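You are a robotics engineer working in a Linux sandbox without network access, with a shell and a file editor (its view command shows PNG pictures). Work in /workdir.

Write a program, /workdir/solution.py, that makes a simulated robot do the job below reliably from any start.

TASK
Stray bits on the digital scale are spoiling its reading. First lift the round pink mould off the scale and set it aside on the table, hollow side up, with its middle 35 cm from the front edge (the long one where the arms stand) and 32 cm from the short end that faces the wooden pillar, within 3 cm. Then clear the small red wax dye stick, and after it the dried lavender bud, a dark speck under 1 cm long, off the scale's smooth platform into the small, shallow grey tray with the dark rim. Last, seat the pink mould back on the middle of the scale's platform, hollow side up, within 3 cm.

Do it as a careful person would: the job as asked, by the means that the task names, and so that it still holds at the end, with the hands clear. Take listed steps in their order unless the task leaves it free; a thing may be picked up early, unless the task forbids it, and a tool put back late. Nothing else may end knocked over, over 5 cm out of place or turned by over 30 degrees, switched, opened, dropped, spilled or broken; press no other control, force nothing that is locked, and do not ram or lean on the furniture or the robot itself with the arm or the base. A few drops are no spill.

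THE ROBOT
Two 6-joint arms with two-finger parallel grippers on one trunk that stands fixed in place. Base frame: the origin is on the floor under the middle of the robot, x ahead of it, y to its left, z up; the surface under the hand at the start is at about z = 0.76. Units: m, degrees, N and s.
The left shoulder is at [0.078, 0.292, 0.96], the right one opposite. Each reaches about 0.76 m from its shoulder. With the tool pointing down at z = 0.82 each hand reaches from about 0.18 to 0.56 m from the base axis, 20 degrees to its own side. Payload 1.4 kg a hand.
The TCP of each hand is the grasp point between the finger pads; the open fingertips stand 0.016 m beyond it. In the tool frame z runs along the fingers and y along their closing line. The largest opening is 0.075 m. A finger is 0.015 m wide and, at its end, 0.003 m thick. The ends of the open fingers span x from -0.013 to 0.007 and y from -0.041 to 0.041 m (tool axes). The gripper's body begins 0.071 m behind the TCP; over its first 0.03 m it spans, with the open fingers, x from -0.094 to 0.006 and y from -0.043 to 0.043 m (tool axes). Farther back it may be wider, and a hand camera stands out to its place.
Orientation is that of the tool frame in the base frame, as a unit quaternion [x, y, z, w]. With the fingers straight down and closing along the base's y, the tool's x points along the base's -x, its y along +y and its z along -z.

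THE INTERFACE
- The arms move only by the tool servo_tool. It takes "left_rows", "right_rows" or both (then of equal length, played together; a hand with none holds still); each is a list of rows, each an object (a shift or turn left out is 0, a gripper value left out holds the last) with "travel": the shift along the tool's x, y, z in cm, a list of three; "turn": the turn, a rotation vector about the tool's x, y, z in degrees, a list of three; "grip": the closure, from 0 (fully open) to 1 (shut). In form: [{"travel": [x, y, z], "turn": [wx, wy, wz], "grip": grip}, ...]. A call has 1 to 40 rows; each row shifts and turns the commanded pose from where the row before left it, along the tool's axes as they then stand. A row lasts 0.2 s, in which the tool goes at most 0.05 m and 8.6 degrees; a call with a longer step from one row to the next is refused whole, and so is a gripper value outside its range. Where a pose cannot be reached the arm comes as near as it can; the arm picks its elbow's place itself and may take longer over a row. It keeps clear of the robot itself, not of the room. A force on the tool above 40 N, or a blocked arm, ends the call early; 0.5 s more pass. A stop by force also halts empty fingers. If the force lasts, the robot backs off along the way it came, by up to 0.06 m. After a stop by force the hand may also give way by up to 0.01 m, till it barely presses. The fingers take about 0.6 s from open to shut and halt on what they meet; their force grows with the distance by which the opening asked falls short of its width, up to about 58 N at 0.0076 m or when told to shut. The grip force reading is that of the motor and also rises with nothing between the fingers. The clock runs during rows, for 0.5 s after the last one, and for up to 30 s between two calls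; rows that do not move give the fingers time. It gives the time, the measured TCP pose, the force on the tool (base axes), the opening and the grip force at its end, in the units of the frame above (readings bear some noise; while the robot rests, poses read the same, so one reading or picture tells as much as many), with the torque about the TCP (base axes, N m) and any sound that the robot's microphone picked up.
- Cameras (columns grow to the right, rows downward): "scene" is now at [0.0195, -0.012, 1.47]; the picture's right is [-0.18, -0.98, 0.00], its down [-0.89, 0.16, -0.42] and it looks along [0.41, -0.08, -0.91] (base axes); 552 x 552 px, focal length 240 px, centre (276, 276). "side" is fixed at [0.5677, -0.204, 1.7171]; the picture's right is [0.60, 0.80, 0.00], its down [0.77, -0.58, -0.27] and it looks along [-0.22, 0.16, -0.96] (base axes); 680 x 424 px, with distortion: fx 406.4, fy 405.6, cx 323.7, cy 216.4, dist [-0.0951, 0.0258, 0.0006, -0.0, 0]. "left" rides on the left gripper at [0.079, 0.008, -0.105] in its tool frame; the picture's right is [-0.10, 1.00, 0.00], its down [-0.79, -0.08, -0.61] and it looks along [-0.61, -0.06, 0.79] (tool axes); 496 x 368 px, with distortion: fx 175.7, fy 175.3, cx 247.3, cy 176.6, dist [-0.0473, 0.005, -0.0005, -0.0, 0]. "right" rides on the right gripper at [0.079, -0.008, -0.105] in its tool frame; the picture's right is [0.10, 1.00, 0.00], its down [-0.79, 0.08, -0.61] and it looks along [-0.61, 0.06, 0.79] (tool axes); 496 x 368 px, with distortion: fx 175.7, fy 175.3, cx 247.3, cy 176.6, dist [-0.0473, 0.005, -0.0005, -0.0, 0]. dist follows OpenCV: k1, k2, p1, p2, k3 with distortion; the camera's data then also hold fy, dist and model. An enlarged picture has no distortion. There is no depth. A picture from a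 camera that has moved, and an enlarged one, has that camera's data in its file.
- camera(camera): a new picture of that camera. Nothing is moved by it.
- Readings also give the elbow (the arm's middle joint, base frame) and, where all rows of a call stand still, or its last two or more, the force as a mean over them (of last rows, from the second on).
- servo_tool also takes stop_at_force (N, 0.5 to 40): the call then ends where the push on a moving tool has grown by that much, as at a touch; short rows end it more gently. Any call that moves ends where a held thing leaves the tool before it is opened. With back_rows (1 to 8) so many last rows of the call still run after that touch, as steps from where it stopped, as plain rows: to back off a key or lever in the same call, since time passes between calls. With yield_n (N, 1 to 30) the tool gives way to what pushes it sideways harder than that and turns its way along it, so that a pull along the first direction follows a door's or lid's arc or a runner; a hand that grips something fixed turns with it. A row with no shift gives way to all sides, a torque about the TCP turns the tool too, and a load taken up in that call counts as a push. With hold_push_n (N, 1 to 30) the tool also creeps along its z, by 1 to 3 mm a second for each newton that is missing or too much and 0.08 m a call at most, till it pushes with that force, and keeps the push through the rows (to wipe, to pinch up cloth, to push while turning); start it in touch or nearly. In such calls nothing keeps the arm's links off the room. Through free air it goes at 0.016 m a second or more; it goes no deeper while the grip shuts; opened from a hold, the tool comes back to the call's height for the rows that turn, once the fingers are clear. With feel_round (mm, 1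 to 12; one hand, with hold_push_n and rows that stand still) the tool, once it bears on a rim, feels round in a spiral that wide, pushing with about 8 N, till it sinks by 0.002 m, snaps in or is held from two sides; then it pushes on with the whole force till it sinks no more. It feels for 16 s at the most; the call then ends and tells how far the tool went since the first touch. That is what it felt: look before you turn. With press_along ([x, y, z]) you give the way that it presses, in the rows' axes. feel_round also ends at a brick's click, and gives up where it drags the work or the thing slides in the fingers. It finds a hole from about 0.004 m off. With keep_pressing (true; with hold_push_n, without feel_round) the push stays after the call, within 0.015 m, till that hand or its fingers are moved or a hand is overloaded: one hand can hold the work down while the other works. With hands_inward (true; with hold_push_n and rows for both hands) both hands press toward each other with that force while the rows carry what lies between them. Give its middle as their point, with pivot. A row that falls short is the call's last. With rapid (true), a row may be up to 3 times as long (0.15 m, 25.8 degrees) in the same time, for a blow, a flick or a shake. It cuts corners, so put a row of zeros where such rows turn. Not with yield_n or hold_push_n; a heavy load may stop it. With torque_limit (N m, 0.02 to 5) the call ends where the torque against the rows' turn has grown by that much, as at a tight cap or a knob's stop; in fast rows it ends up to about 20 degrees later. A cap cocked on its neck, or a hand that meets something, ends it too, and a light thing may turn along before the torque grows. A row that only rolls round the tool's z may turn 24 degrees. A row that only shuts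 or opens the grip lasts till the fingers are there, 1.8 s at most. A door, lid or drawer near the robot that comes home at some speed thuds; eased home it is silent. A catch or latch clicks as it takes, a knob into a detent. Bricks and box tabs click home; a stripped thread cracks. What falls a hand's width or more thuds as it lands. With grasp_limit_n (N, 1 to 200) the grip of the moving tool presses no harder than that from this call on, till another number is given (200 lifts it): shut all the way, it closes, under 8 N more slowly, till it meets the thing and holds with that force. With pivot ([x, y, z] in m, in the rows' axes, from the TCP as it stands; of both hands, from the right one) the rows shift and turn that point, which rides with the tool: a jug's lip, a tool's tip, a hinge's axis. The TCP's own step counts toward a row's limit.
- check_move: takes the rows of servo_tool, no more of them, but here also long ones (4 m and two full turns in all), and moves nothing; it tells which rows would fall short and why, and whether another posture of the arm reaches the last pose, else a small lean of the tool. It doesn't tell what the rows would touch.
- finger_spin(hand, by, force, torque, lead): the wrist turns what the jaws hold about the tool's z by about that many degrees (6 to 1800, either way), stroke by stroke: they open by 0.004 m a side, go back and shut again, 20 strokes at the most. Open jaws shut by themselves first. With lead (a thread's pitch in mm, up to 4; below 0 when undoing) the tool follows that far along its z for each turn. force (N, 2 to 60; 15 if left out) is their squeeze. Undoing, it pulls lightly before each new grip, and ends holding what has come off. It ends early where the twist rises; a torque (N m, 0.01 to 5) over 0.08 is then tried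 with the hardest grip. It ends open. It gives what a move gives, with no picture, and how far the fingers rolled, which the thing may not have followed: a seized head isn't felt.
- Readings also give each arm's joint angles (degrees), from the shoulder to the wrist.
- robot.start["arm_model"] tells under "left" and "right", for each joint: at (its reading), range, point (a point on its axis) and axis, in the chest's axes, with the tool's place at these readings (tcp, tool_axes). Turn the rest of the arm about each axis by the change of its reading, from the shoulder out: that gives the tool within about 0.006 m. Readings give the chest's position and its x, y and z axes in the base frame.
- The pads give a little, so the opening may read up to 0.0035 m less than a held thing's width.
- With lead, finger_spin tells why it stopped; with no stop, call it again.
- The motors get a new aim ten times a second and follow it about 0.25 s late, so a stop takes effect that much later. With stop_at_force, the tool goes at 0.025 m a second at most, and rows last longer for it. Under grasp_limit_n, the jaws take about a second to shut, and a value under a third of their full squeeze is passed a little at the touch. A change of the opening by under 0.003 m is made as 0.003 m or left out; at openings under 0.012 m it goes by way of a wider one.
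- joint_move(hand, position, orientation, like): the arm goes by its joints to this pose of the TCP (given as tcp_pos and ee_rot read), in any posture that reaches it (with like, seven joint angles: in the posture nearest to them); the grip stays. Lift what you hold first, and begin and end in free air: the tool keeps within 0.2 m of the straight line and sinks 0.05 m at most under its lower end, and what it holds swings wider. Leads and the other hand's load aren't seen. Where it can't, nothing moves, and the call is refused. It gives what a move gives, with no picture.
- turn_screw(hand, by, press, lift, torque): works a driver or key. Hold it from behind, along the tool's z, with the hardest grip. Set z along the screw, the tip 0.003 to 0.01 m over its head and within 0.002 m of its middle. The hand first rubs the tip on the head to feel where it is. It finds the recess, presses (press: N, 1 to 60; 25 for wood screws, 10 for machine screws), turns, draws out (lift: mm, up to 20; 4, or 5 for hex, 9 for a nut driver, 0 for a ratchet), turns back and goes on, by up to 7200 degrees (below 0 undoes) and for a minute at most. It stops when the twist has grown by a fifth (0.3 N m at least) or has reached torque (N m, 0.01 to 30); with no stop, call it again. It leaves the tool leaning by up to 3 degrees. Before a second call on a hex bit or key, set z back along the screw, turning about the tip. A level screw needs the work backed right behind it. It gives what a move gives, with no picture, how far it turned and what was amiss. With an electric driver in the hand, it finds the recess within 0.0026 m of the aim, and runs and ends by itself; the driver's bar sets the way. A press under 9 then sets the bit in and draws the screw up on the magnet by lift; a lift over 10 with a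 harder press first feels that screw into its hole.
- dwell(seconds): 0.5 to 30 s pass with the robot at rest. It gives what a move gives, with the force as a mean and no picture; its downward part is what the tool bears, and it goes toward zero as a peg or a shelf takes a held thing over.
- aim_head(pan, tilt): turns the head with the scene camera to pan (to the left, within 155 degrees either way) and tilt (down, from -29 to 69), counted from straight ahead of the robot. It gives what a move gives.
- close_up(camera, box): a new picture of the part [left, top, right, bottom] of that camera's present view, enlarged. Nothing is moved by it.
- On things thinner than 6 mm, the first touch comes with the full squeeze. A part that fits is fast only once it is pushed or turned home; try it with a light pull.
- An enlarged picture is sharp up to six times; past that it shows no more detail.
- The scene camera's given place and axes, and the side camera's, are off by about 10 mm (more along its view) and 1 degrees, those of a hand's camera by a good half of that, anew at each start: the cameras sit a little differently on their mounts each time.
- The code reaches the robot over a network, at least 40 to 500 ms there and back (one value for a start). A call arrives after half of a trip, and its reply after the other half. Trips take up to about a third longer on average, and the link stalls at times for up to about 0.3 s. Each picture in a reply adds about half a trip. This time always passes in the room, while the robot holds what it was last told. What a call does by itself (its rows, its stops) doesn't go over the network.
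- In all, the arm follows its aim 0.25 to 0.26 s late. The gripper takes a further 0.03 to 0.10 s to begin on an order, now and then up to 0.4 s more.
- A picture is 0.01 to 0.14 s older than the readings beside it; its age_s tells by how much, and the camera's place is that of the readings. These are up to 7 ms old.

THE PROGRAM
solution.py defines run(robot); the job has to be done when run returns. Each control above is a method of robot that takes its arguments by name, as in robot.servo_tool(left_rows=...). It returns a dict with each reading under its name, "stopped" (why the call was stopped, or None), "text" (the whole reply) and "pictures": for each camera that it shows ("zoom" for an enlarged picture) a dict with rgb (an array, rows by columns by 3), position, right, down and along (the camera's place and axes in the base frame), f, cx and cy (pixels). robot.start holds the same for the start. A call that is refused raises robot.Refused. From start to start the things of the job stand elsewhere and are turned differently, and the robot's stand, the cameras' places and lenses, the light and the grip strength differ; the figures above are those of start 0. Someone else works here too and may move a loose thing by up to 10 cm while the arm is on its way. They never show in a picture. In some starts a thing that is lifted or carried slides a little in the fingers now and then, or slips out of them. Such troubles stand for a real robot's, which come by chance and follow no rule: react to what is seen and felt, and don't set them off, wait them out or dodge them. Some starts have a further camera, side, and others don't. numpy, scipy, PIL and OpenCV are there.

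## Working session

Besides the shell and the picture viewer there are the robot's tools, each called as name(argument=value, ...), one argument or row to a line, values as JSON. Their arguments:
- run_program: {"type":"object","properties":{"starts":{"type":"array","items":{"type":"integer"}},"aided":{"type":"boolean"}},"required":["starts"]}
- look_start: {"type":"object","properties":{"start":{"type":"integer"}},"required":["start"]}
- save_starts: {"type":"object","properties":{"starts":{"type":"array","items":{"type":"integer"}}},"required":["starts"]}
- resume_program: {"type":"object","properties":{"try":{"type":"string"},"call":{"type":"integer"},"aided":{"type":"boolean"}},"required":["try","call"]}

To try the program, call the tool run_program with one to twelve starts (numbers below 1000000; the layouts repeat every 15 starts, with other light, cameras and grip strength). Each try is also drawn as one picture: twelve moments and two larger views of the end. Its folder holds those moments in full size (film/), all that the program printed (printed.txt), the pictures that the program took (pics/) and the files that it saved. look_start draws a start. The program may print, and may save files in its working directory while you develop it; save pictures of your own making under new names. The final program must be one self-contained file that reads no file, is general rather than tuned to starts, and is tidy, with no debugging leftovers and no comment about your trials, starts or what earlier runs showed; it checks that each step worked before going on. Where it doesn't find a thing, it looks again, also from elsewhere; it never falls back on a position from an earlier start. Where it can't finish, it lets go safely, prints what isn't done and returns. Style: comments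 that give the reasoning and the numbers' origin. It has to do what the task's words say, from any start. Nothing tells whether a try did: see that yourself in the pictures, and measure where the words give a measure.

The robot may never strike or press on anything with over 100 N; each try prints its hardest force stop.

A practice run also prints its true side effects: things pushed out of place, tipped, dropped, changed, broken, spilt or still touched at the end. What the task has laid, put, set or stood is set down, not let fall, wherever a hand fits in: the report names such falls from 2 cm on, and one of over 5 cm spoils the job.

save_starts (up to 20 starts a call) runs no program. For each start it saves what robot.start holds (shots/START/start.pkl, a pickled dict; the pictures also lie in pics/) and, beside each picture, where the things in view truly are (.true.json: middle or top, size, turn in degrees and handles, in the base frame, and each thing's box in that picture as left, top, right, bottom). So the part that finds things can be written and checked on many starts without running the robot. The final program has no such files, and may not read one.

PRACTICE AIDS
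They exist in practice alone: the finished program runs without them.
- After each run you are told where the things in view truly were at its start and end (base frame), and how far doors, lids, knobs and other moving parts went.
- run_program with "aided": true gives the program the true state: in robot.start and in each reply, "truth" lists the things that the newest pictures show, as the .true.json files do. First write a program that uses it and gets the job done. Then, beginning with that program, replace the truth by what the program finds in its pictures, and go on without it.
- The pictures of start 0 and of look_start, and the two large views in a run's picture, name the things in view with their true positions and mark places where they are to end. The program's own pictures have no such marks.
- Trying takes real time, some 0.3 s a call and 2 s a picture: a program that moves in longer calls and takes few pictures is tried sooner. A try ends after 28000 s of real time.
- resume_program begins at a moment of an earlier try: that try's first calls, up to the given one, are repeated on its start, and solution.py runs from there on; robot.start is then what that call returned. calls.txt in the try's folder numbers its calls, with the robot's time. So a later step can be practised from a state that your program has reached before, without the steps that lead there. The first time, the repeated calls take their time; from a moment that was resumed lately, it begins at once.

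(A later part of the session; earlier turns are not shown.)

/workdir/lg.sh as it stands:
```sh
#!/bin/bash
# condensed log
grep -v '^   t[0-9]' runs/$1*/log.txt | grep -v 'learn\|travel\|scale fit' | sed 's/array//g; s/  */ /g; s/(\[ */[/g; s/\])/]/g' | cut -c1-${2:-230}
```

```bash
cd /workdir && cat plan.py; cat bright.py; ./lg.sh 035_start1003 220 | head -40; echo; ./lg.sh 035_start1001 260 | head -60
```

```text
PLAN = [([[[173, 157, 145], [189, 173, 159], [201, 185, 175], [206, 191, 184], [216, 200, 189], [251, 253, 253], [250, 251, 251], [252, 254, 255], [255, 254, 255], [209, 153, 95], [247, 195, 136], [255, 222, 157]], [[180, 167, 159], [188, 172, 163], [194, 180, 173], [204, 188, 177], [202, 190, 180], [255, 254, 253], [255, 254, 255], [183, 177, 170], [209, 176, 136], [163, 118, 69], [251, 202, 140], [255, 223, 154]], [[183, 173, 164], [208, 194, 183], [138, 129, 120], [248, 240, 226], [254, 254, 251], [254, 255, 255], [255, 255, 255], [255, 255, 255], [211, 167, 113], [223, 174, 120], [250, 202, 139], [255, 225, 159]], [[251, 253, 193], [249, 249, 183], [255, 255, 255], [255, 255, 251], [255, 255, 255], [254, 254, 255], [253, 253, 253], [242, 236, 235], [182, 153, 121], [240, 190, 135], [251, 198, 136], [255, 255, 255]], [[208, 170, 123], [255, 255, 255], [49, 43, 33], [255, 255, 253], [63, 54, 52], [221, 219, 218], [83, 83, 80], [255, 253, 254], [255, 254, 254], [177, 173, 170], [124, 112, 100], [243, 184, 119]], [[158, 154, 153], [255, 255, 255], [216, 201, 187], [255, 255, 255], [255, 255, 252], [94, 91, 92], [54, 51, 54], [165, 160, 160], [253, 253, 254], [76, 73, 71], [126, 119, 116], [227, 168, 107]], [[2, 107, 24], [118, 112, 112], [66, 63, 55], [255, 255, 254], [254, 253, 253], [254, 253, 252], [254, 255, 254], [250, 252, 251], [255, 255, 255], [75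, 71, 70], [171, 139, 105], [245, 226, 216]], [[255, 255, 255], [255, 255, 255], [61, 55, 51], [253, 254, 255], [248, 247, 248], [112, 109, 110], [104, 100, 101], [106, 102, 99], [109, 107, 107], [64, 59, 57], [255, 255, 255], [231, 219, 207]], [[136, 132, 126], [246, 230, 216], [185, 174, 161], [227, 216, 209], [71, 69, 69], [88, 86, 89], [97, 96, 96], [106, 102, 102], [112, 110, 113], [112, 109, 108], [169, 162, 159], [198, 187, 175]], [[248, 242, 229], [252, 243, 225], [255, 255, 244], [111, 106, 106], [112, 112, 111], [101, 99, 103], [109, 106, 103], [243, 226, 210], [255, 255, 255], [255, 255, 255], [252, 252, 252], [227, 211, 192]], [[253, 252, 252], [251, 252, 250], [255, 255, 255], [255, 255, 255], [254, 254, 255], [255, 255, 252], [109, 105, 101], [255, 255, 250], [241, 234, 224], [255, 255, 255], [255, 255, 255], [255, 255, 255]], [[255, 254, 252], [255, 255, 255], [253, 255, 252], [253, 253, 255], [255, 255, 255], [107, 103, 104], [102, 95, 97], [108, 102, 103], [252, 251, 253], [255, 255, 255], [251, 252, 252], [253, 254, 251]]], {}), ([[[98, 90, 83], [113, 102, 96], [116, 106, 98], [124, 115, 108], [232, 229, 221], [229, 229, 220], [232, 230, 223], [183, 180, 172], [94, 70, 41], [122, 93, 63], [159, 128, 89], [165, 132, 90]], [[103, 93, 89], [104, 95, 88], [113, 103, 96], [121, 112, 108], [120, 116, 109], [230, 229, 222], [233, 231, 223], [188, 186, 176], [133, 106, 76], [139, 108, 73], [151, 118, 79], [165, 132, 89]], [[74, 66, 60], [100, 90, 85], [110, 101, 95], [112, 105, 99], [118, 111, 103], [230, 227, 220], [232, 229, 221], [182, 179, 170], [112, 81, 45], [137, 105, 71], [156, 124, 85], [165, 131, 88]], [[94, 87, 81], [75, 70, 63], [84, 79, 71], [120, 114, 106], [144, 136, 125], [184, 180, 169], [189, 185, 175], [158, 155, 146], [101, 76, 48], [144, 112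, 78], [156, 125, 86], [146, 111, 67]], [[165, 165, 167], [180, 173, 159], [101, 98, 94], [135, 127, 114], [176, 176, 178], [191, 191, 192], [114, 111, 110], [137, 131, 128], [125, 96, 63], [145, 115, 79], [77, 74, 70], [145, 110, 66]], [[160, 127, 88], [175, 175, 177], [160, 161, 164], [175, 175, 177], [117, 112, 107], [114, 111, 109], [86, 85, 82], [16, 14, 13], [151, 146, 143], [91, 88, 85], [66, 63, 60], [139, 103, 64]], [[48, 44, 42], [182, 183, 185], [128, 128, 130], [183, 185, 186], [135, 133, 127], [73, 71, 68], [194, 194, 196], [43, 41, 41], [206, 195, 184], [38, 37, 36], [67, 63, 63], [127, 115, 109]], [[75, 74, 74], [184, 208, 218], [180, 179, 182], [180, 181, 184], [170, 170, 174], [185, 187, 180], [166, 166, 166], [230, 226, 225], [205, 204, 206], [138, 131, 130], [120, 112, 102], [143, 133, 126]], [[179, 179, 183], [177, 177, 179], [181, 183, 184], [216, 215, 214], [146, 145, 148], [153, 152, 153], [61, 60, 59], [47, 45, 44], [58, 59, 58], [139, 133, 127], [42, 39, 36], [153, 60, 46]], [[47, 44, 42], [155, 150, 147], [157, 151, 147], [68, 66, 67], [58, 57, 57], [50, 48, 47], [54, 51, 53], [52, 51, 51], [55, 55, 54], [62, 59, 59], [31, 29, 31], [161, 153, 141]], [[117, 108, 102], [116, 107, 102], [0, 0, 0], [41, 39, 37], [47, 45, 45], [47, 45, 45], [51, 50, 48], [46, 45, 45], [45, 43, 44], [178, 167, 155], [183, 174, 164], [166, 157, 149]], [[145, 137, 125], [147, 139, 130], [55, 53, 52], [58, 56, 56], [55, 56, 56], [165, 157, 148], [57, 55, 54], [146, 139, 130], [168, 158, 148], [179, 170, 158], [178, 168, 158], [189, 180, 169]]], {'scene': 3}), ([[[130, 128, 124], [130, 130, 125], [253, 255, 255], [252, 255, 255], [254, 255, 255], [140, 148, 143], [142, 123, 91], [118, 96, 64], [159, 135, 97], [166, 142, 99], [165, 141, 99], [160, 130, 82]], [[98, 98, 92],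 [104, 105, 97], [152, 156, 150], [175, 184, 178], [213, 225, 218], [185, 195, 188], [132, 112, 78], [132, 111, 77], [149, 125, 87], [122, 112, 94], [153, 124, 79], [161, 132, 84]], [[216, 221, 211], [160, 166, 163], [198, 211, 219], [210, 223, 231], [195, 169, 165], [211, 225, 234], [146, 151, 152], [133, 111, 77], [145, 121, 84], [145, 121, 83], [152, 124, 81], [155, 127, 81]], [[152, 155, 150], [182, 186, 181], [125, 132, 135], [135, 141, 143], [135, 142, 148], [40, 43, 44], [161, 169, 171], [157, 162, 164], [66, 68, 67], [133, 109, 75], [139, 110, 71], [110, 108, 106]], [[171, 186, 193], [186, 198, 208], [120, 128, 129], [110, 114, 115], [157, 155, 143], [50, 52, 53], [99, 104, 105], [204, 206, 199], [45, 46, 46], [80, 69, 53], [101, 99, 94], [156, 155, 153]], [[182, 195, 206], [194, 208, 217], [185, 198, 208], [96, 101, 99], [232, 238, 238], [191, 206, 215], [221, 235, 244], [202, 214, 223], [138, 143, 143], [141, 142, 136], [144, 142, 138], [147, 147, 144]], [[65, 91, 67], [191, 206, 215], [185, 198, 209], [187, 200, 210], [144, 148, 149], [117, 126, 132], [143, 149, 151], [202, 215, 225], [154, 159, 161], [41, 44, 48], [38, 39, 38], [89, 45, 39]], [[7, 7, 8], [189, 203, 213], [188, 202, 210], [162, 172, 180], [163, 174, 182], [71, 77, 81], [55, 57, 59], [58, 61, 63], [51, 53, 55], [64, 67, 70], [142, 143, 138], [106, 106, 99]], [[187, 201, 211], [188, 201, 211], [219, 233, 241], [63, 68, 69], [60, 64, 65], [52, 55, 58], [53, 56, 57], [52, 55, 57], [42, 45, 44], [188, 191, 183], [179, 184, 177], [179, 183, 176]], [[163, 168, 171], [166, 171, 172], [140, 142, 140], [25, 26, 25], [47, 51, 52], [50, 54, 55], [59, 61, 61], [129, 130, 126], [175, 177, 170], [180, 185, 179], [183, 187, 179], [182, 183, 175]], [[104, 105, 99], [115, 115, 111], [63, 67, 70], [64, 67, 70],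 [60, 64, 66], [165, 169, 166], [54, 57, 58], [55, 56, 54], [168, 169, 163], [175, 180, 176], [174, 176, 171], [172, 176, 172]], [[140, 142, 135], [155, 158, 154], [57, 60, 63], [174, 176, 170], [165, 169, 163], [59, 63, 64], [53, 55, 55], [52, 54, 55], [157, 159, 153], [158, 160, 154], [165, 168, 162], [169, 172, 166]]], {'scene': 4}), ([[[103, 97, 93], [119, 113, 111], [111, 106, 105], [229, 233, 232], [229, 232, 231], [230, 233, 232], [180, 181, 179], [137, 112, 81], [137, 108, 78], [158, 128, 91], [167, 134, 95], [168, 135, 97]], [[114, 108, 106], [114, 106, 103], [119, 113, 112], [231, 235, 235], [136, 136, 136], [230, 234, 233], [179, 179, 178], [129, 105, 76], [140, 111, 80], [152, 120, 84], [164, 131, 92], [156, 118, 75]], [[104, 97, 94], [113, 106, 104], [112, 106, 104], [233, 237, 235], [232, 236, 235], [231, 235, 235], [174, 176, 174], [107, 78, 47], [141, 114, 82], [157, 126, 89], [152, 120, 85], [162, 127, 81]], [[104, 96, 95], [106, 99, 97], [114, 106, 105], [113, 107, 104], [103, 103, 102], [175, 175, 169], [156, 156, 152], [106, 77, 47], [140, 111, 81], [109, 94, 78], [150, 116, 76], [147, 112, 72]], [[108, 105, 101], [74, 71, 68], [139, 135, 127], [183, 187, 194], [193, 196, 204], [182, 150, 146], [232, 230, 237], [249, 246, 249], [134, 105, 73], [135, 106, 74], [142, 108, 69], [144, 109, 69]], [[170, 171, 179], [170, 172, 182], [151, 150, 147], [128, 129, 130], [121, 120, 122], [119, 116, 117], [8, 8, 10], [128, 124, 123], [137, 134, 137], [240, 236, 239], [36, 35, 36], [135, 126, 124]], [[72, 71, 74], [180, 185, 196], [234, 229, 235], [100, 96, 94], [150, 146, 141], [184, 186, 196], [99, 100, 105], [22, 21, 21], [209, 202, 198], [120, 117, 120], [51, 47, 48], [139, 130, 128]], [[233, 232, 236], [223, 218, 222], [101, 94, 90], [172, 177, 183], [19, 18,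 22], [183, 186, 186], [208, 207, 217], [203, 206, 215], [194, 194, 203], [42, 42, 42], [118, 112, 108], [99, 81, 81]], [[71, 71, 73], [32, 31, 31], [186, 188, 199], [182, 186, 195], [163, 166, 176], [166, 170, 179], [157, 159, 168], [69, 67, 71], [35, 34, 33], [65, 64, 68], [23, 24, 26], [103, 99, 94]], [[60, 56, 58], [29, 26, 23], [197, 200, 210], [229, 231, 240], [157, 159, 166], [56, 57, 58], [47, 46, 48], [44, 43, 45], [53, 52, 53], [58, 57, 60], [174, 169, 166], [151, 145, 139]], [[211, 207, 210], [86, 80, 78], [101, 96, 96], [67, 66, 70], [51, 51, 53], [47, 47, 48], [45, 44, 47], [42, 42, 43], [48, 48, 50], [173, 165, 158], [180, 176, 171], [174, 170, 163]], [[121, 117, 111], [111, 110, 112], [115, 110, 110], [31, 32, 32], [51, 50, 52], [56, 54, 58], [47, 48, 48], [126, 119, 116], [164, 156, 154], [180, 173, 166], [180, 173, 171], [175, 169, 165]]], {'right': 3}), ([[[122, 118, 107], [127, 120, 110], [135, 129, 121], [152, 153, 145], [244, 247, 240], [242, 248, 242], [242, 244, 239], [180, 182, 171], [117, 85, 48], [141, 116, 80], [154, 128, 87], [164, 134, 91]], [[103, 99, 90], [100, 97, 87], [137, 134, 123], [160, 159, 146], [201, 202, 188], [213, 215, 202], [188, 190, 178], [170, 170, 160], [120, 88, 51], [148, 121, 82], [153, 125, 84], [74, 75, 72]], [[91, 89, 79], [191, 186, 170], [200, 208, 208], [209, 214, 212], [215, 219, 219], [199, 167, 157], [209, 217, 216], [250, 250, 244], [130, 102, 69], [149, 121, 81], [154, 127, 85], [148, 121, 80]], [[185, 192, 196], [83, 93, 84], [148, 151, 148], [139, 140, 138], [136, 137, 136], [142, 144, 143], [71, 72, 71], [157, 158, 154], [183, 183, 179], [243, 243, 238], [38, 37, 34], [142, 113, 70]], [[177, 181, 181], [181, 186, 190], [206, 215, 215], [123, 122, 113], [111, 109, 107], [41, 43, 37], [46, 61, 77], [36, 34, 27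], [210, 203, 188], [49, 48, 46], [15, 15, 11], [135, 102, 62]], [[212, 216, 224], [213, 219, 222], [47, 50, 50], [156, 157, 149], [227, 223, 207], [205, 211, 212], [217, 226, 224], [46, 48, 47], [215, 214, 198], [47, 45, 45], [64, 63, 60], [101, 87, 73]], [[75, 75, 74], [215, 224, 224], [207, 212, 215], [190, 196, 196], [248, 113, 152], [220, 227, 217], [236, 238, 236], [242, 246, 243], [223, 227, 228], [156, 153, 150], [196, 192, 178], [146, 140, 132]], [[218, 225, 229], [216, 223, 225], [191, 193, 197], [190, 196, 198], [182, 187, 189], [206, 213, 215], [175, 180, 179], [61, 61, 59], [83, 85, 82], [147, 147, 140], [169, 167, 156], [125, 122, 113]], [[201, 201, 196], [218, 223, 224], [255, 255, 255], [255, 255, 255], [56, 57, 56], [67, 67, 69], [70, 69, 68], [58, 57, 57], [50, 49, 50], [69, 67, 68], [75, 76, 76], [139, 133, 124]], [[171, 170, 162], [229, 229, 221], [49, 49, 46], [53, 52, 51], [66, 68, 65], [67, 68, 70], [64, 64, 64], [59, 60, 59], [57, 57, 59], [59, 60, 59], [195, 192, 178], [181, 178, 166]], [[141, 137, 127], [80, 82, 81], [76, 77, 76], [73, 72, 72], [72, 74, 74], [66, 65, 66], [62, 59, 57], [153, 147, 140], [185, 181, 170], [196, 191, 175], [200, 195, 183], [199, 194, 183]], [[189, 187, 175], [77, 77, 75], [74, 74, 75], [70, 72, 70], [190, 186, 174], [70, 69, 67], [63, 61, 59], [169, 165, 156], [180, 175, 162], [198, 194, 180], [193, 189, 178], [198, 194, 181]]], {'right': 4}), ([[[129, 125, 120], [136, 131, 127], [244, 251, 251], [248, 255, 254], [248, 255, 255], [247, 255, 255], [197, 205, 202], [121, 90, 53], [151, 129, 90], [169, 142, 101], [184, 157, 114], [172, 138, 88]], [[131, 128, 125], [132, 132, 126], [136, 135, 131], [248, 253, 254], [250, 255, 255], [247, 255, 255], [186, 195, 191], [123, 93, 57], [154, 130, 90], [173, 146, 104], [169, 143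, 100], [173, 142, 92]], [[115, 113, 110], [118, 117, 111], [147, 146, 137], [193, 200, 194], [213, 221, 211], [202, 210, 204], [177, 183, 178], [120, 96, 65], [153, 129, 90], [134, 139, 140], [164, 134, 85], [169, 139, 91]], [[93, 94, 91], [186, 185, 163], [204, 216, 225], [211, 224, 231], [202, 212, 222], [211, 223, 231], [150, 155, 157], [121, 95, 63], [158, 133, 96], [155, 131, 93], [161, 131, 86], [166, 135, 87]], [[76, 86, 93], [56, 65, 59], [148, 155, 158], [141, 148, 150], [143, 148, 152], [135, 141, 145], [41, 43, 42], [171, 176, 179], [52, 55, 55], [73, 74, 74], [151, 121, 76], [156, 153, 151]], [[102, 107, 108], [50, 55, 60], [210, 217, 233], [95, 102, 108], [138, 144, 143], [215, 227, 237], [20, 23, 26], [226, 237, 247], [49, 50, 51], [58, 60, 60], [149, 144, 142], [163, 161, 159]], [[215, 229, 239], [213, 225, 235], [209, 222, 232], [143, 149, 149], [211, 215, 216], [203, 217, 216], [146, 153, 158], [220, 230, 240], [165, 171, 174], [222, 224, 217], [142, 141, 139], [121, 64, 58]], [[67, 68, 70], [212, 227, 237], [210, 222, 233], [198, 210, 220], [134, 143, 150], [220, 233, 242], [177, 186, 195], [67, 69, 71], [102, 103, 103], [48, 51, 55], [21, 22, 24], [141, 138, 137]], [[40, 40, 42], [215, 229, 239], [218, 230, 242], [181, 190, 199], [56, 60, 64], [65, 66, 71], [67, 71, 72], [62, 65, 67], [63, 64, 67], [63, 64, 67], [182, 185, 181], [134, 133, 125]], [[211, 223, 234], [197, 210, 217], [204, 209, 211], [75, 78, 82], [55, 56, 59], [52, 55, 56], [60, 63, 66], [54, 57, 59], [187, 188, 181], [196, 198, 191], [205, 205, 198], [194, 195, 187]], [[122, 120, 114], [125, 123, 119], [7, 7, 6], [64, 66, 68], [63, 66, 69], [59, 61, 64], [63, 65, 65], [165, 166, 163], [160, 161, 151], [192, 194, 189], [191, 195, 190], [195, 197, 191]], [[143, 143, 134], [162, 164, 159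], [66, 69, 72], [66, 69, 72], [177, 179, 175], [71, 74, 74], [60, 61, 61], [166, 169, 166], [174, 174, 169], [183, 184, 179], [179, 179, 176], [146, 147, 142]]], {'scene': 0.11}), ([[[106, 104, 97], [116, 113, 111], [121, 120, 115], [127, 126, 120], [250, 255, 255], [250, 255, 255], [250, 255, 255], [197, 208, 203], [138, 118, 85], [140, 118, 82], [165, 143, 101], [172, 144, 102]], [[101, 98, 94], [107, 105, 100], [111, 108, 102], [111, 112, 104], [115, 115, 107], [126, 130, 125], [141, 146, 140], [181, 189, 182], [134, 111, 75], [155, 132, 92], [165, 140, 96], [178, 151, 106]], [[91, 92, 83], [165, 171, 166], [88, 92, 87], [201, 213, 220], [206, 217, 224], [222, 234, 240], [220, 233, 237], [188, 193, 181], [118, 92, 55], [158, 134, 95], [168, 144, 101], [177, 182, 178]], [[203, 187, 119], [197, 213, 220], [24, 32, 28], [146, 151, 154], [143, 149, 151], [140, 148, 150], [153, 158, 161], [255, 255, 255], [255, 255, 255], [160, 135, 95], [156, 131, 92], [160, 133, 82]], [[195, 208, 215], [249, 255, 254], [148, 149, 144], [146, 146, 141], [113, 118, 119], [162, 163, 154], [26, 36, 43], [101, 107, 105], [163, 167, 168], [48, 50, 50], [75, 76, 75], [154, 124, 77]], [[33, 33, 34], [44, 44, 41], [205, 218, 227], [203, 209, 192], [64, 72, 72], [193, 206, 214], [207, 219, 227], [21, 24, 27], [228, 232, 224], [47, 46, 48], [143, 116, 81], [150, 147, 142]], [[69, 71, 72], [74, 78, 79], [44, 44, 41], [206, 219, 228], [182, 193, 200], [147, 157, 162], [170, 180, 184], [231, 242, 248], [221, 224, 216], [167, 167, 165], [158, 155, 150], [154, 153, 151]], [[204, 219, 224], [203, 216, 225], [132, 130, 125], [251, 255, 255], [73, 78, 80], [70, 74, 76], [69, 71, 73], [58, 59, 61], [34, 37, 36], [74, 77, 78], [124, 118, 111], [120, 62, 52]], [[73, 74, 72], [114, 115, 109], [121, 120, 115],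 [90, 92, 94], [44, 46, 47], [62, 65, 67], [153, 160, 163], [65, 67, 69], [62, 65, 66], [206, 210, 204], [158, 159, 151], [137, 134, 128]], [[172, 171, 167], [176, 176, 166], [177, 181, 177], [66, 70, 70], [183, 186, 181], [187, 191, 183], [65, 67, 67], [174, 175, 166], [197, 197, 187], [198, 203, 194], [204, 207, 202], [128, 127, 118]], [[189, 192, 184], [197, 198, 191], [198, 200, 193], [191, 195, 186], [180, 184, 182], [183, 188, 180], [60, 62, 63], [182, 184, 175], [191, 194, 188], [194, 199, 192], [196, 199, 191], [188, 191, 186]], [[190, 191, 184], [192, 197, 190], [190, 195, 184], [187, 191, 184], [190, 191, 186], [65, 67, 69], [64, 65, 64], [58, 61, 59], [174, 175, 166], [188, 189, 181], [189, 191, 185], [158, 158, 151]]], {'right': [1.35, 1, 0.72]}), ([[[129, 117, 109], [133, 121, 114], [133, 121, 113], [255, 255, 246], [254, 250, 240], [255, 247, 242], [110, 110, 102], [191, 190, 178], [128, 88, 51], [151, 117, 81], [162, 126, 82], [176, 139, 94]], [[125, 112, 106], [125, 115, 107], [129, 118, 111], [150, 146, 140], [251, 247, 238], [121, 120, 110], [131, 128, 120], [142, 112, 81], [107, 79, 48], [154, 122, 82], [169, 135, 92], [169, 132, 86]], [[90, 83, 78], [149, 142, 134], [159, 151, 141], [187, 176, 163], [222, 219, 219], [221, 220, 217], [190, 183, 172], [81, 56, 29], [133, 104, 68], [156, 122, 81], [164, 131, 88], [161, 124, 80]], [[184, 173, 161], [166, 156, 140], [188, 184, 186], [206, 205, 207], [240, 235, 234], [138, 135, 134], [154, 150, 148], [249, 249, 242], [145, 111, 77], [154, 122, 84], [153, 118, 79], [156, 114, 71]], [[251, 247, 242], [93, 92, 92], [41, 38, 35], [54, 50, 47], [140, 135, 133], [120, 116, 120], [51, 50, 49], [170, 168, 162], [164, 157, 156], [80, 72, 73], [69, 65, 64], [149, 114, 70]], [[168, 160, 154], [113, 100, 93], [12, 9, 10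], [195, 185, 148], [153, 150, 153], [199, 199, 201], [53, 51, 49], [217, 213, 214], [222, 211, 195], [45, 41, 41], [68, 63, 61], [113, 87, 62]], [[127, 116, 109], [206, 206, 209], [42, 39, 39], [51, 52, 50], [207, 206, 198], [145, 143, 140], [235, 229, 232], [221, 216, 219], [223, 209, 191], [40, 40, 37], [114, 87, 61], [146, 133, 124]], [[203, 204, 206], [205, 201, 206], [27, 25, 27], [195, 196, 199], [86, 87, 85], [181, 180, 180], [150, 150, 147], [225, 220, 219], [214, 210, 211], [154, 147, 147], [217, 210, 196], [122, 108, 95]], [[199, 198, 199], [198, 199, 202], [216, 214, 213], [196, 196, 198], [175, 177, 175], [181, 180, 183], [63, 62, 58], [53, 51, 48], [57, 54, 55], [39, 35, 35], [56, 54, 57], [160, 154, 146]], [[171, 167, 164], [226, 225, 224], [81, 79, 80], [69, 67, 67], [67, 64, 64], [61, 58, 60], [56, 55, 54], [63, 61, 59], [67, 64, 62], [67, 63, 64], [65, 60, 60], [142, 132, 122]], [[108, 99, 86], [111, 100, 93], [46, 41, 44], [41, 39, 39], [43, 43, 42], [50, 49, 46], [87, 85, 85], [57, 55, 54], [53, 52, 52], [192, 178, 164], [192, 181, 169], [192, 180, 169]], [[138, 133, 122], [74, 73, 71], [65, 63, 63], [61, 60, 61], [59, 58, 56], [53, 55, 51], [60, 57, 57], [152, 142, 135], [168, 160, 149], [191, 180, 166], [172, 160, 147], [205, 196, 183]]], {'right': 0.08})]

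# ---- practice harness: change a camera's exposure
def _expose(rgb, gain):
    v = rgb / 255.; lin = np.where(v <= .04045, v / 12.92, ((v + .055) / 1.055) ** 2.4) * np.array(gain)
    v = np.where(lin <= .0031308, 12.92 * lin, 1.055 * np.maximum(lin, 1e-9) ** (1 / 2.4) - .055)
    return np.clip(np.round(255 * v + np.random.randn(*v.shape) * .7), 0, 255).astype(np.uint8)
class _Wrap:
    def __init__(s, r, gains): s._r, s._g = r, gains
    def __getattr__(s, n): return getattr(s._r, n)
    def _fix(s, reply, cam):
        if cam in s._g:
            for p in reply['pictures'].values(): p['rgb'] = _expose(p['rgb'], s._g[cam])
        return reply
    def camera(s, camera): return s._fix(s._r.camera(camera=camera), camera)
    def close_up(s, camera, box): return s._fix(s._r.close_up(camera=camera, box=box), camera)
_run0 = run
def run(robot):
    now = robot.start['pictures']['scene']['rgb'][::46, ::46].astype(float)
    gains = min(PLAN, key=lambda item: np.abs(np.array(item[0]) - now).mean())[1]
    log('GAINS', gains); print('GAINS', gains)
    _run0(_Wrap(robot, gains))
GAINS {'right': 4}
gain right [78.9 79. 81.7]
gain scene [93.1 93.4 96.4]
scale 143 [388.9 75.5 805.9] -0.9666713556194103
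SURVEY {'tray': ([410.6, -264.2, 760. ], -29.2), 'mould': ([390.2, 115.1, 801. ], 0.0), 'stick': ([414.3, 19.5, 801. ], 179.1), 'bud': ([348.1, 25. , 801. ], 88.4)} marks 0 
tips [ 7.2 8.7 -0.2] [-0.4 -0. -0.3] 0.45
edge 378 (np.float64(-91.0), [-6.3, -359.9, 0. ])
edge 24 (np.float64(179.0), [-274. , 4.8, 0. ])
edge 15 (np.float64(179.0), [-242. , 4.2, 0. ])
edge 5 (np.float64(179.0), [-246. , 4.3, 0. ])
edge 138 (np.float64(179.0), [-190. , 3.3, 0. ])
SPOT from scale [ 156.6 -194.1 -41. ]
== set the mould aside
 choose mould cost 15 [ 540.3 -120.4 766. ] yaw 21 15
 choose mould cost 3 [387.1 111.2 807. ] yaw 51 18
 inspect mould ([386.3, 120.3, 799.3], 0.0) was ([390.2, 115.1, 801. ], 0.0)
 neighbour stick ([410.8, 24.6, 801. ], 178.9) was ([414.3, 19.5, 801. ], 179.1)
 neighbour bud ([344.6, 30.5, 801. ], 87.3) was ([348.1, 25. , 801. ], 88.4)
 inspect mould ([385.5, 120. , 801.7], 0.0) was ([386. , 119.9, 801. ], 0.0)
 neighbour stick ([411.6, 25.6, 801. ], 178.9) was ([410.8, 24.6, 801. ], 178.9)
 neighbour bud ([344.9, 31.5, 801. ], 88.9) was ([344.6, 30.5, 801. ], 87.3)
 inspect mould ([385.6, 120.9, 801.3], 0.0) was ([385.8, 120.4, 801. ], 0.0)
 choose mould cost 0 [ 540.9 -120.2 766. ] yaw 21 18
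 route [-6.9 41.2] [-44.8 12.3] [ -78.9 -227.2] [ 151.9 -195.8]
 set down True [ 1.2 0.1 -3.9]
SURVEY {'tray': ([410.7, -263.5, 760. ], -29.3), 'mould': ([542.2, -126.4, 760. ], 0.0), 'stick': ([414.4, 19.3, 801. ], 179.1), 'bud': ([348.2, 24.9, 801. ], 87.4)} marks 0 
== clear the stick into the tray
 choose stick cost 24 [ 411.7 -258.3 765. ] yaw -29 0
 choose stick cost 6 [407.3 19.4 803. ] yaw 359 3
 inspect stick ([411.3, 24. , 806.2], 179.2) was ([414.4, 19.3, 801. ], 179.1)
 neighbour bud ([347.4, 29.4, 801. ], 87.6) was ([348.2, 24.9, 801. ], 87.4)
 inspect stick ([412.2, 25.1, 797.5], 179.2) was ([412.8, 24.1, 801. ], 179.1)
 neighbour bud ([347. , 30.5, 801. ], 90.0) was ([347.4, 29.4, 801. ], 87.6)
 choose stick cost 24 [ 412.2 -258.6 765. ] yaw -29 3
 route [ 13.1 -50.2] [ 9.4 -318.7] [ 23.1 -334.1]
 inspect tray ([421.3, -263.9, 760. ], -28.1) was ([410.7, -263.5, 760. ], -29.3)
 choose stick cost 23 [ 422.6 -258.9 765. ] yaw -28 3
 set down True [-1. 0.2 -0.6]
SURVEY {'tray': ([411. , -263.3, 760. ], -29.3), 'mould': ([542.2, -126.4, 760. ], 0.0), 'stick': ([423.1, -265.9, 763. ], 151.2), 'bud': ([348.2, 25. , 801. ], 86.2)} marks 0 
== clear the bud into the tray

GAINS {'scene': 4}
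gain right [ 98.5 99.4 101.2]
gain scene [73.5 71.1 70.6]
scale 82 [395.6 73.9 793.9] 0.48210546549545896
SURVEY {'tray': ([258.2, -138.2, 760. ], -38.7), 'stick': ([422.3, 18.1, 801. ], 0.1), 'bud': ([356.3, 22.5, 801. ], 90.4)} marks 0 LOST {'mould'}
tips [ -5.5 -11.7 5.9] [ 0. -0. 0.] 0.45
edge 39 (np.float64(-92.0), [-2.9, -82. , 0. ])
edge 460 (np.float64(-89.0), [6.3, -361.9, 0. ])
edge 256 (np.float64(-179.0), [-222. , -3.9, 0. ])
edge 432 (np.float64(-179.0), [-220. , -3.8, 0. ])
edge 169 (np.float64(-179.0), [-220. , -3.8, 0. ])
SPOT from scale [ 133.4 -191. -41. ]
== set the mould aside
 search mould None
 search mould None
 search mould ([393. , 116.2, 802.1], 0.0)
 choose mould cost 15 [ 524.4 -117.7 766. ] yaw 21 15
 choose mould cost 6 [389.8 113.9 807. ] yaw 51 21
 inspect mould ([367.2, 130.7, 805.8], 0.0) was ([392.6, 117.3, 801. ], 0.0)
 neighbour stick ([421.1, 23. , 801. ], 1.2) was ([422.3, 18.1, 801. ], 0.1)
 neighbour bud ([355.5, 26.5, 801. ], 91.7) was ([356.3, 22.5, 801. ], 90.4)
 choose mould cost 6 [364.9 128.9 807. ] yaw 55 21
 inspect mould ([366.5, 130.4, 803. ], 0.0) was ([367.5, 132.5, 801. ], 0.0)
 neighbour stick ([420.4, 22.5, 801. ], 1.1) was ([421.1, 23. , 801. ], 1.2)
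 neighbour bud ([355.1, 26.1, 801. ], 93.5) was ([355.5, 26.5, 801. ], 91.7)
 inspect mould ([366. , 130.3, 801.6], 0.0) was ([367.1, 131.5, 801. ], 0.0)
 neighbour stick ([419.5, 23.4, 801. ], 1.5) was ([420.4, 22.5, 801. ], 1.1)
 neighbour bud ([354.8, 26.8, 801. ], 92.9) was ([355.1, 26.1, 801. ], 93.5)
 inspect mould ([368.4, 132.5, 799.9], 0.0) was ([366.3, 130.7, 801. ], 0.0)
 choose mould cost 0 [ 525.7 -117.2 766. ] yaw 21 21
 route [-32.3 52.9] [-135.6 39.4] [-133.3 -110.6] [-102.3 -170.1] [ -11.9 -198.7] [ 129.3 -192.6]
 set down True [ 0.2 -0.2 -2.9]
SURVEY {'tray': ([258.2, -138.1, 760. ], -38.7), 'stick': ([423.9, 18.3, 801. ], 0.4), 'bud': ([356.2, 22.6, 801. ], 89.4), 'mould': ([531.5, -117.1, 760. ], 21.4)} marks 0 LOST {'mould'}
 search mould ([526. , -114.9, 757.5], 0.0)
== clear the stick into the tray
 choose stick cost 28 [ 259.9 -133.1 765. ] yaw -39 0
 choose stick cost 12 [417.8 18.3 803. ] yaw 0 9
 inspect stick ([423.2, 21.8, 800.2], 1.1) was ([423.9, 18.3, 801. ], 0.4)
 neighbour bud ([357.1, 24.7, 801. ], 91.9) was ([356.2, 22.6, 801. ], 89.4)
 inspect stick ([422.2, 22.2, 800.4], 1.3) was ([422.9, 21.7, 801. ], 1.1)
 neighbour bud ([357. , 25.2, 801. ], 91.1) was ([357.1, 24.7, 801. ], 91.9)
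 choose stick cost 30 [ 270.7 -141.7 765. ] yaw 141 9
 route [ 21.4 -53.3] [-14.2 -48.7] [-134.2 -50.6] [-125.2 -217.2]
 inspect tray ([265.1, -141.8, 760. ], -37.8) was ([258.2, -138.1, 760. ], -38.7)
 choose stick cost 31 [ 277.8 -145.3 765. ] yaw 142 9
 set down True [ 1.1 0.5 -4.2]
SURVEY {'tray': ([256.1, -141.2, 760. ], -38.5), 'stick': ([276.1, -141. , 763. ], 142.2), 'bud': ([356.2, 23. , 801. ], 91.2), 'mould': ([526.1, -116.3, 760. ], 0.0)} marks 0 LOST {'stick', 'mould'}
 search stick ([272. , -144.4, 761.2], 143.3)
== clear the bud into the tray
 choose bud cost 3 [356.3 17.1 801. ] yaw 91 3
 inspect bud ([356.1, 25.5, 801. ], 92.2) was ([356.2, 23. , 801. ], 91.2)
 inspect bud ([356.6, 26.1, 801. ], 90.6) was ([356.1, 25.5, 801. ], 92.2)
 inspect bud ([356.8, 26.5, 801. ], 88.6) was ([356.6, 26.1, 801. ], 90.6)
 bud miss [-0.1 -1.1 -0.5]
 choose bud cost 139 [ 230.1 -130.5 763. ] yaw 52 3
 route [-38.7 -55.3] [-133.6 -80.8] [-165.9 -206.7]
 inspect tray ([258.6, -144.3, 760. ], -37.9) was ([256.1, -141.2, 760. ], -38.5)
 inspect stick ([275.2, -143.8, 761.1], 142.9) was ([272.2, -144.8, 763. ], 143.3)
 choose bud cost 51 [ 267.7 -176.5 763. ] yaw 52 3
 set down True [ 0.5 -1. -1.5]
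```

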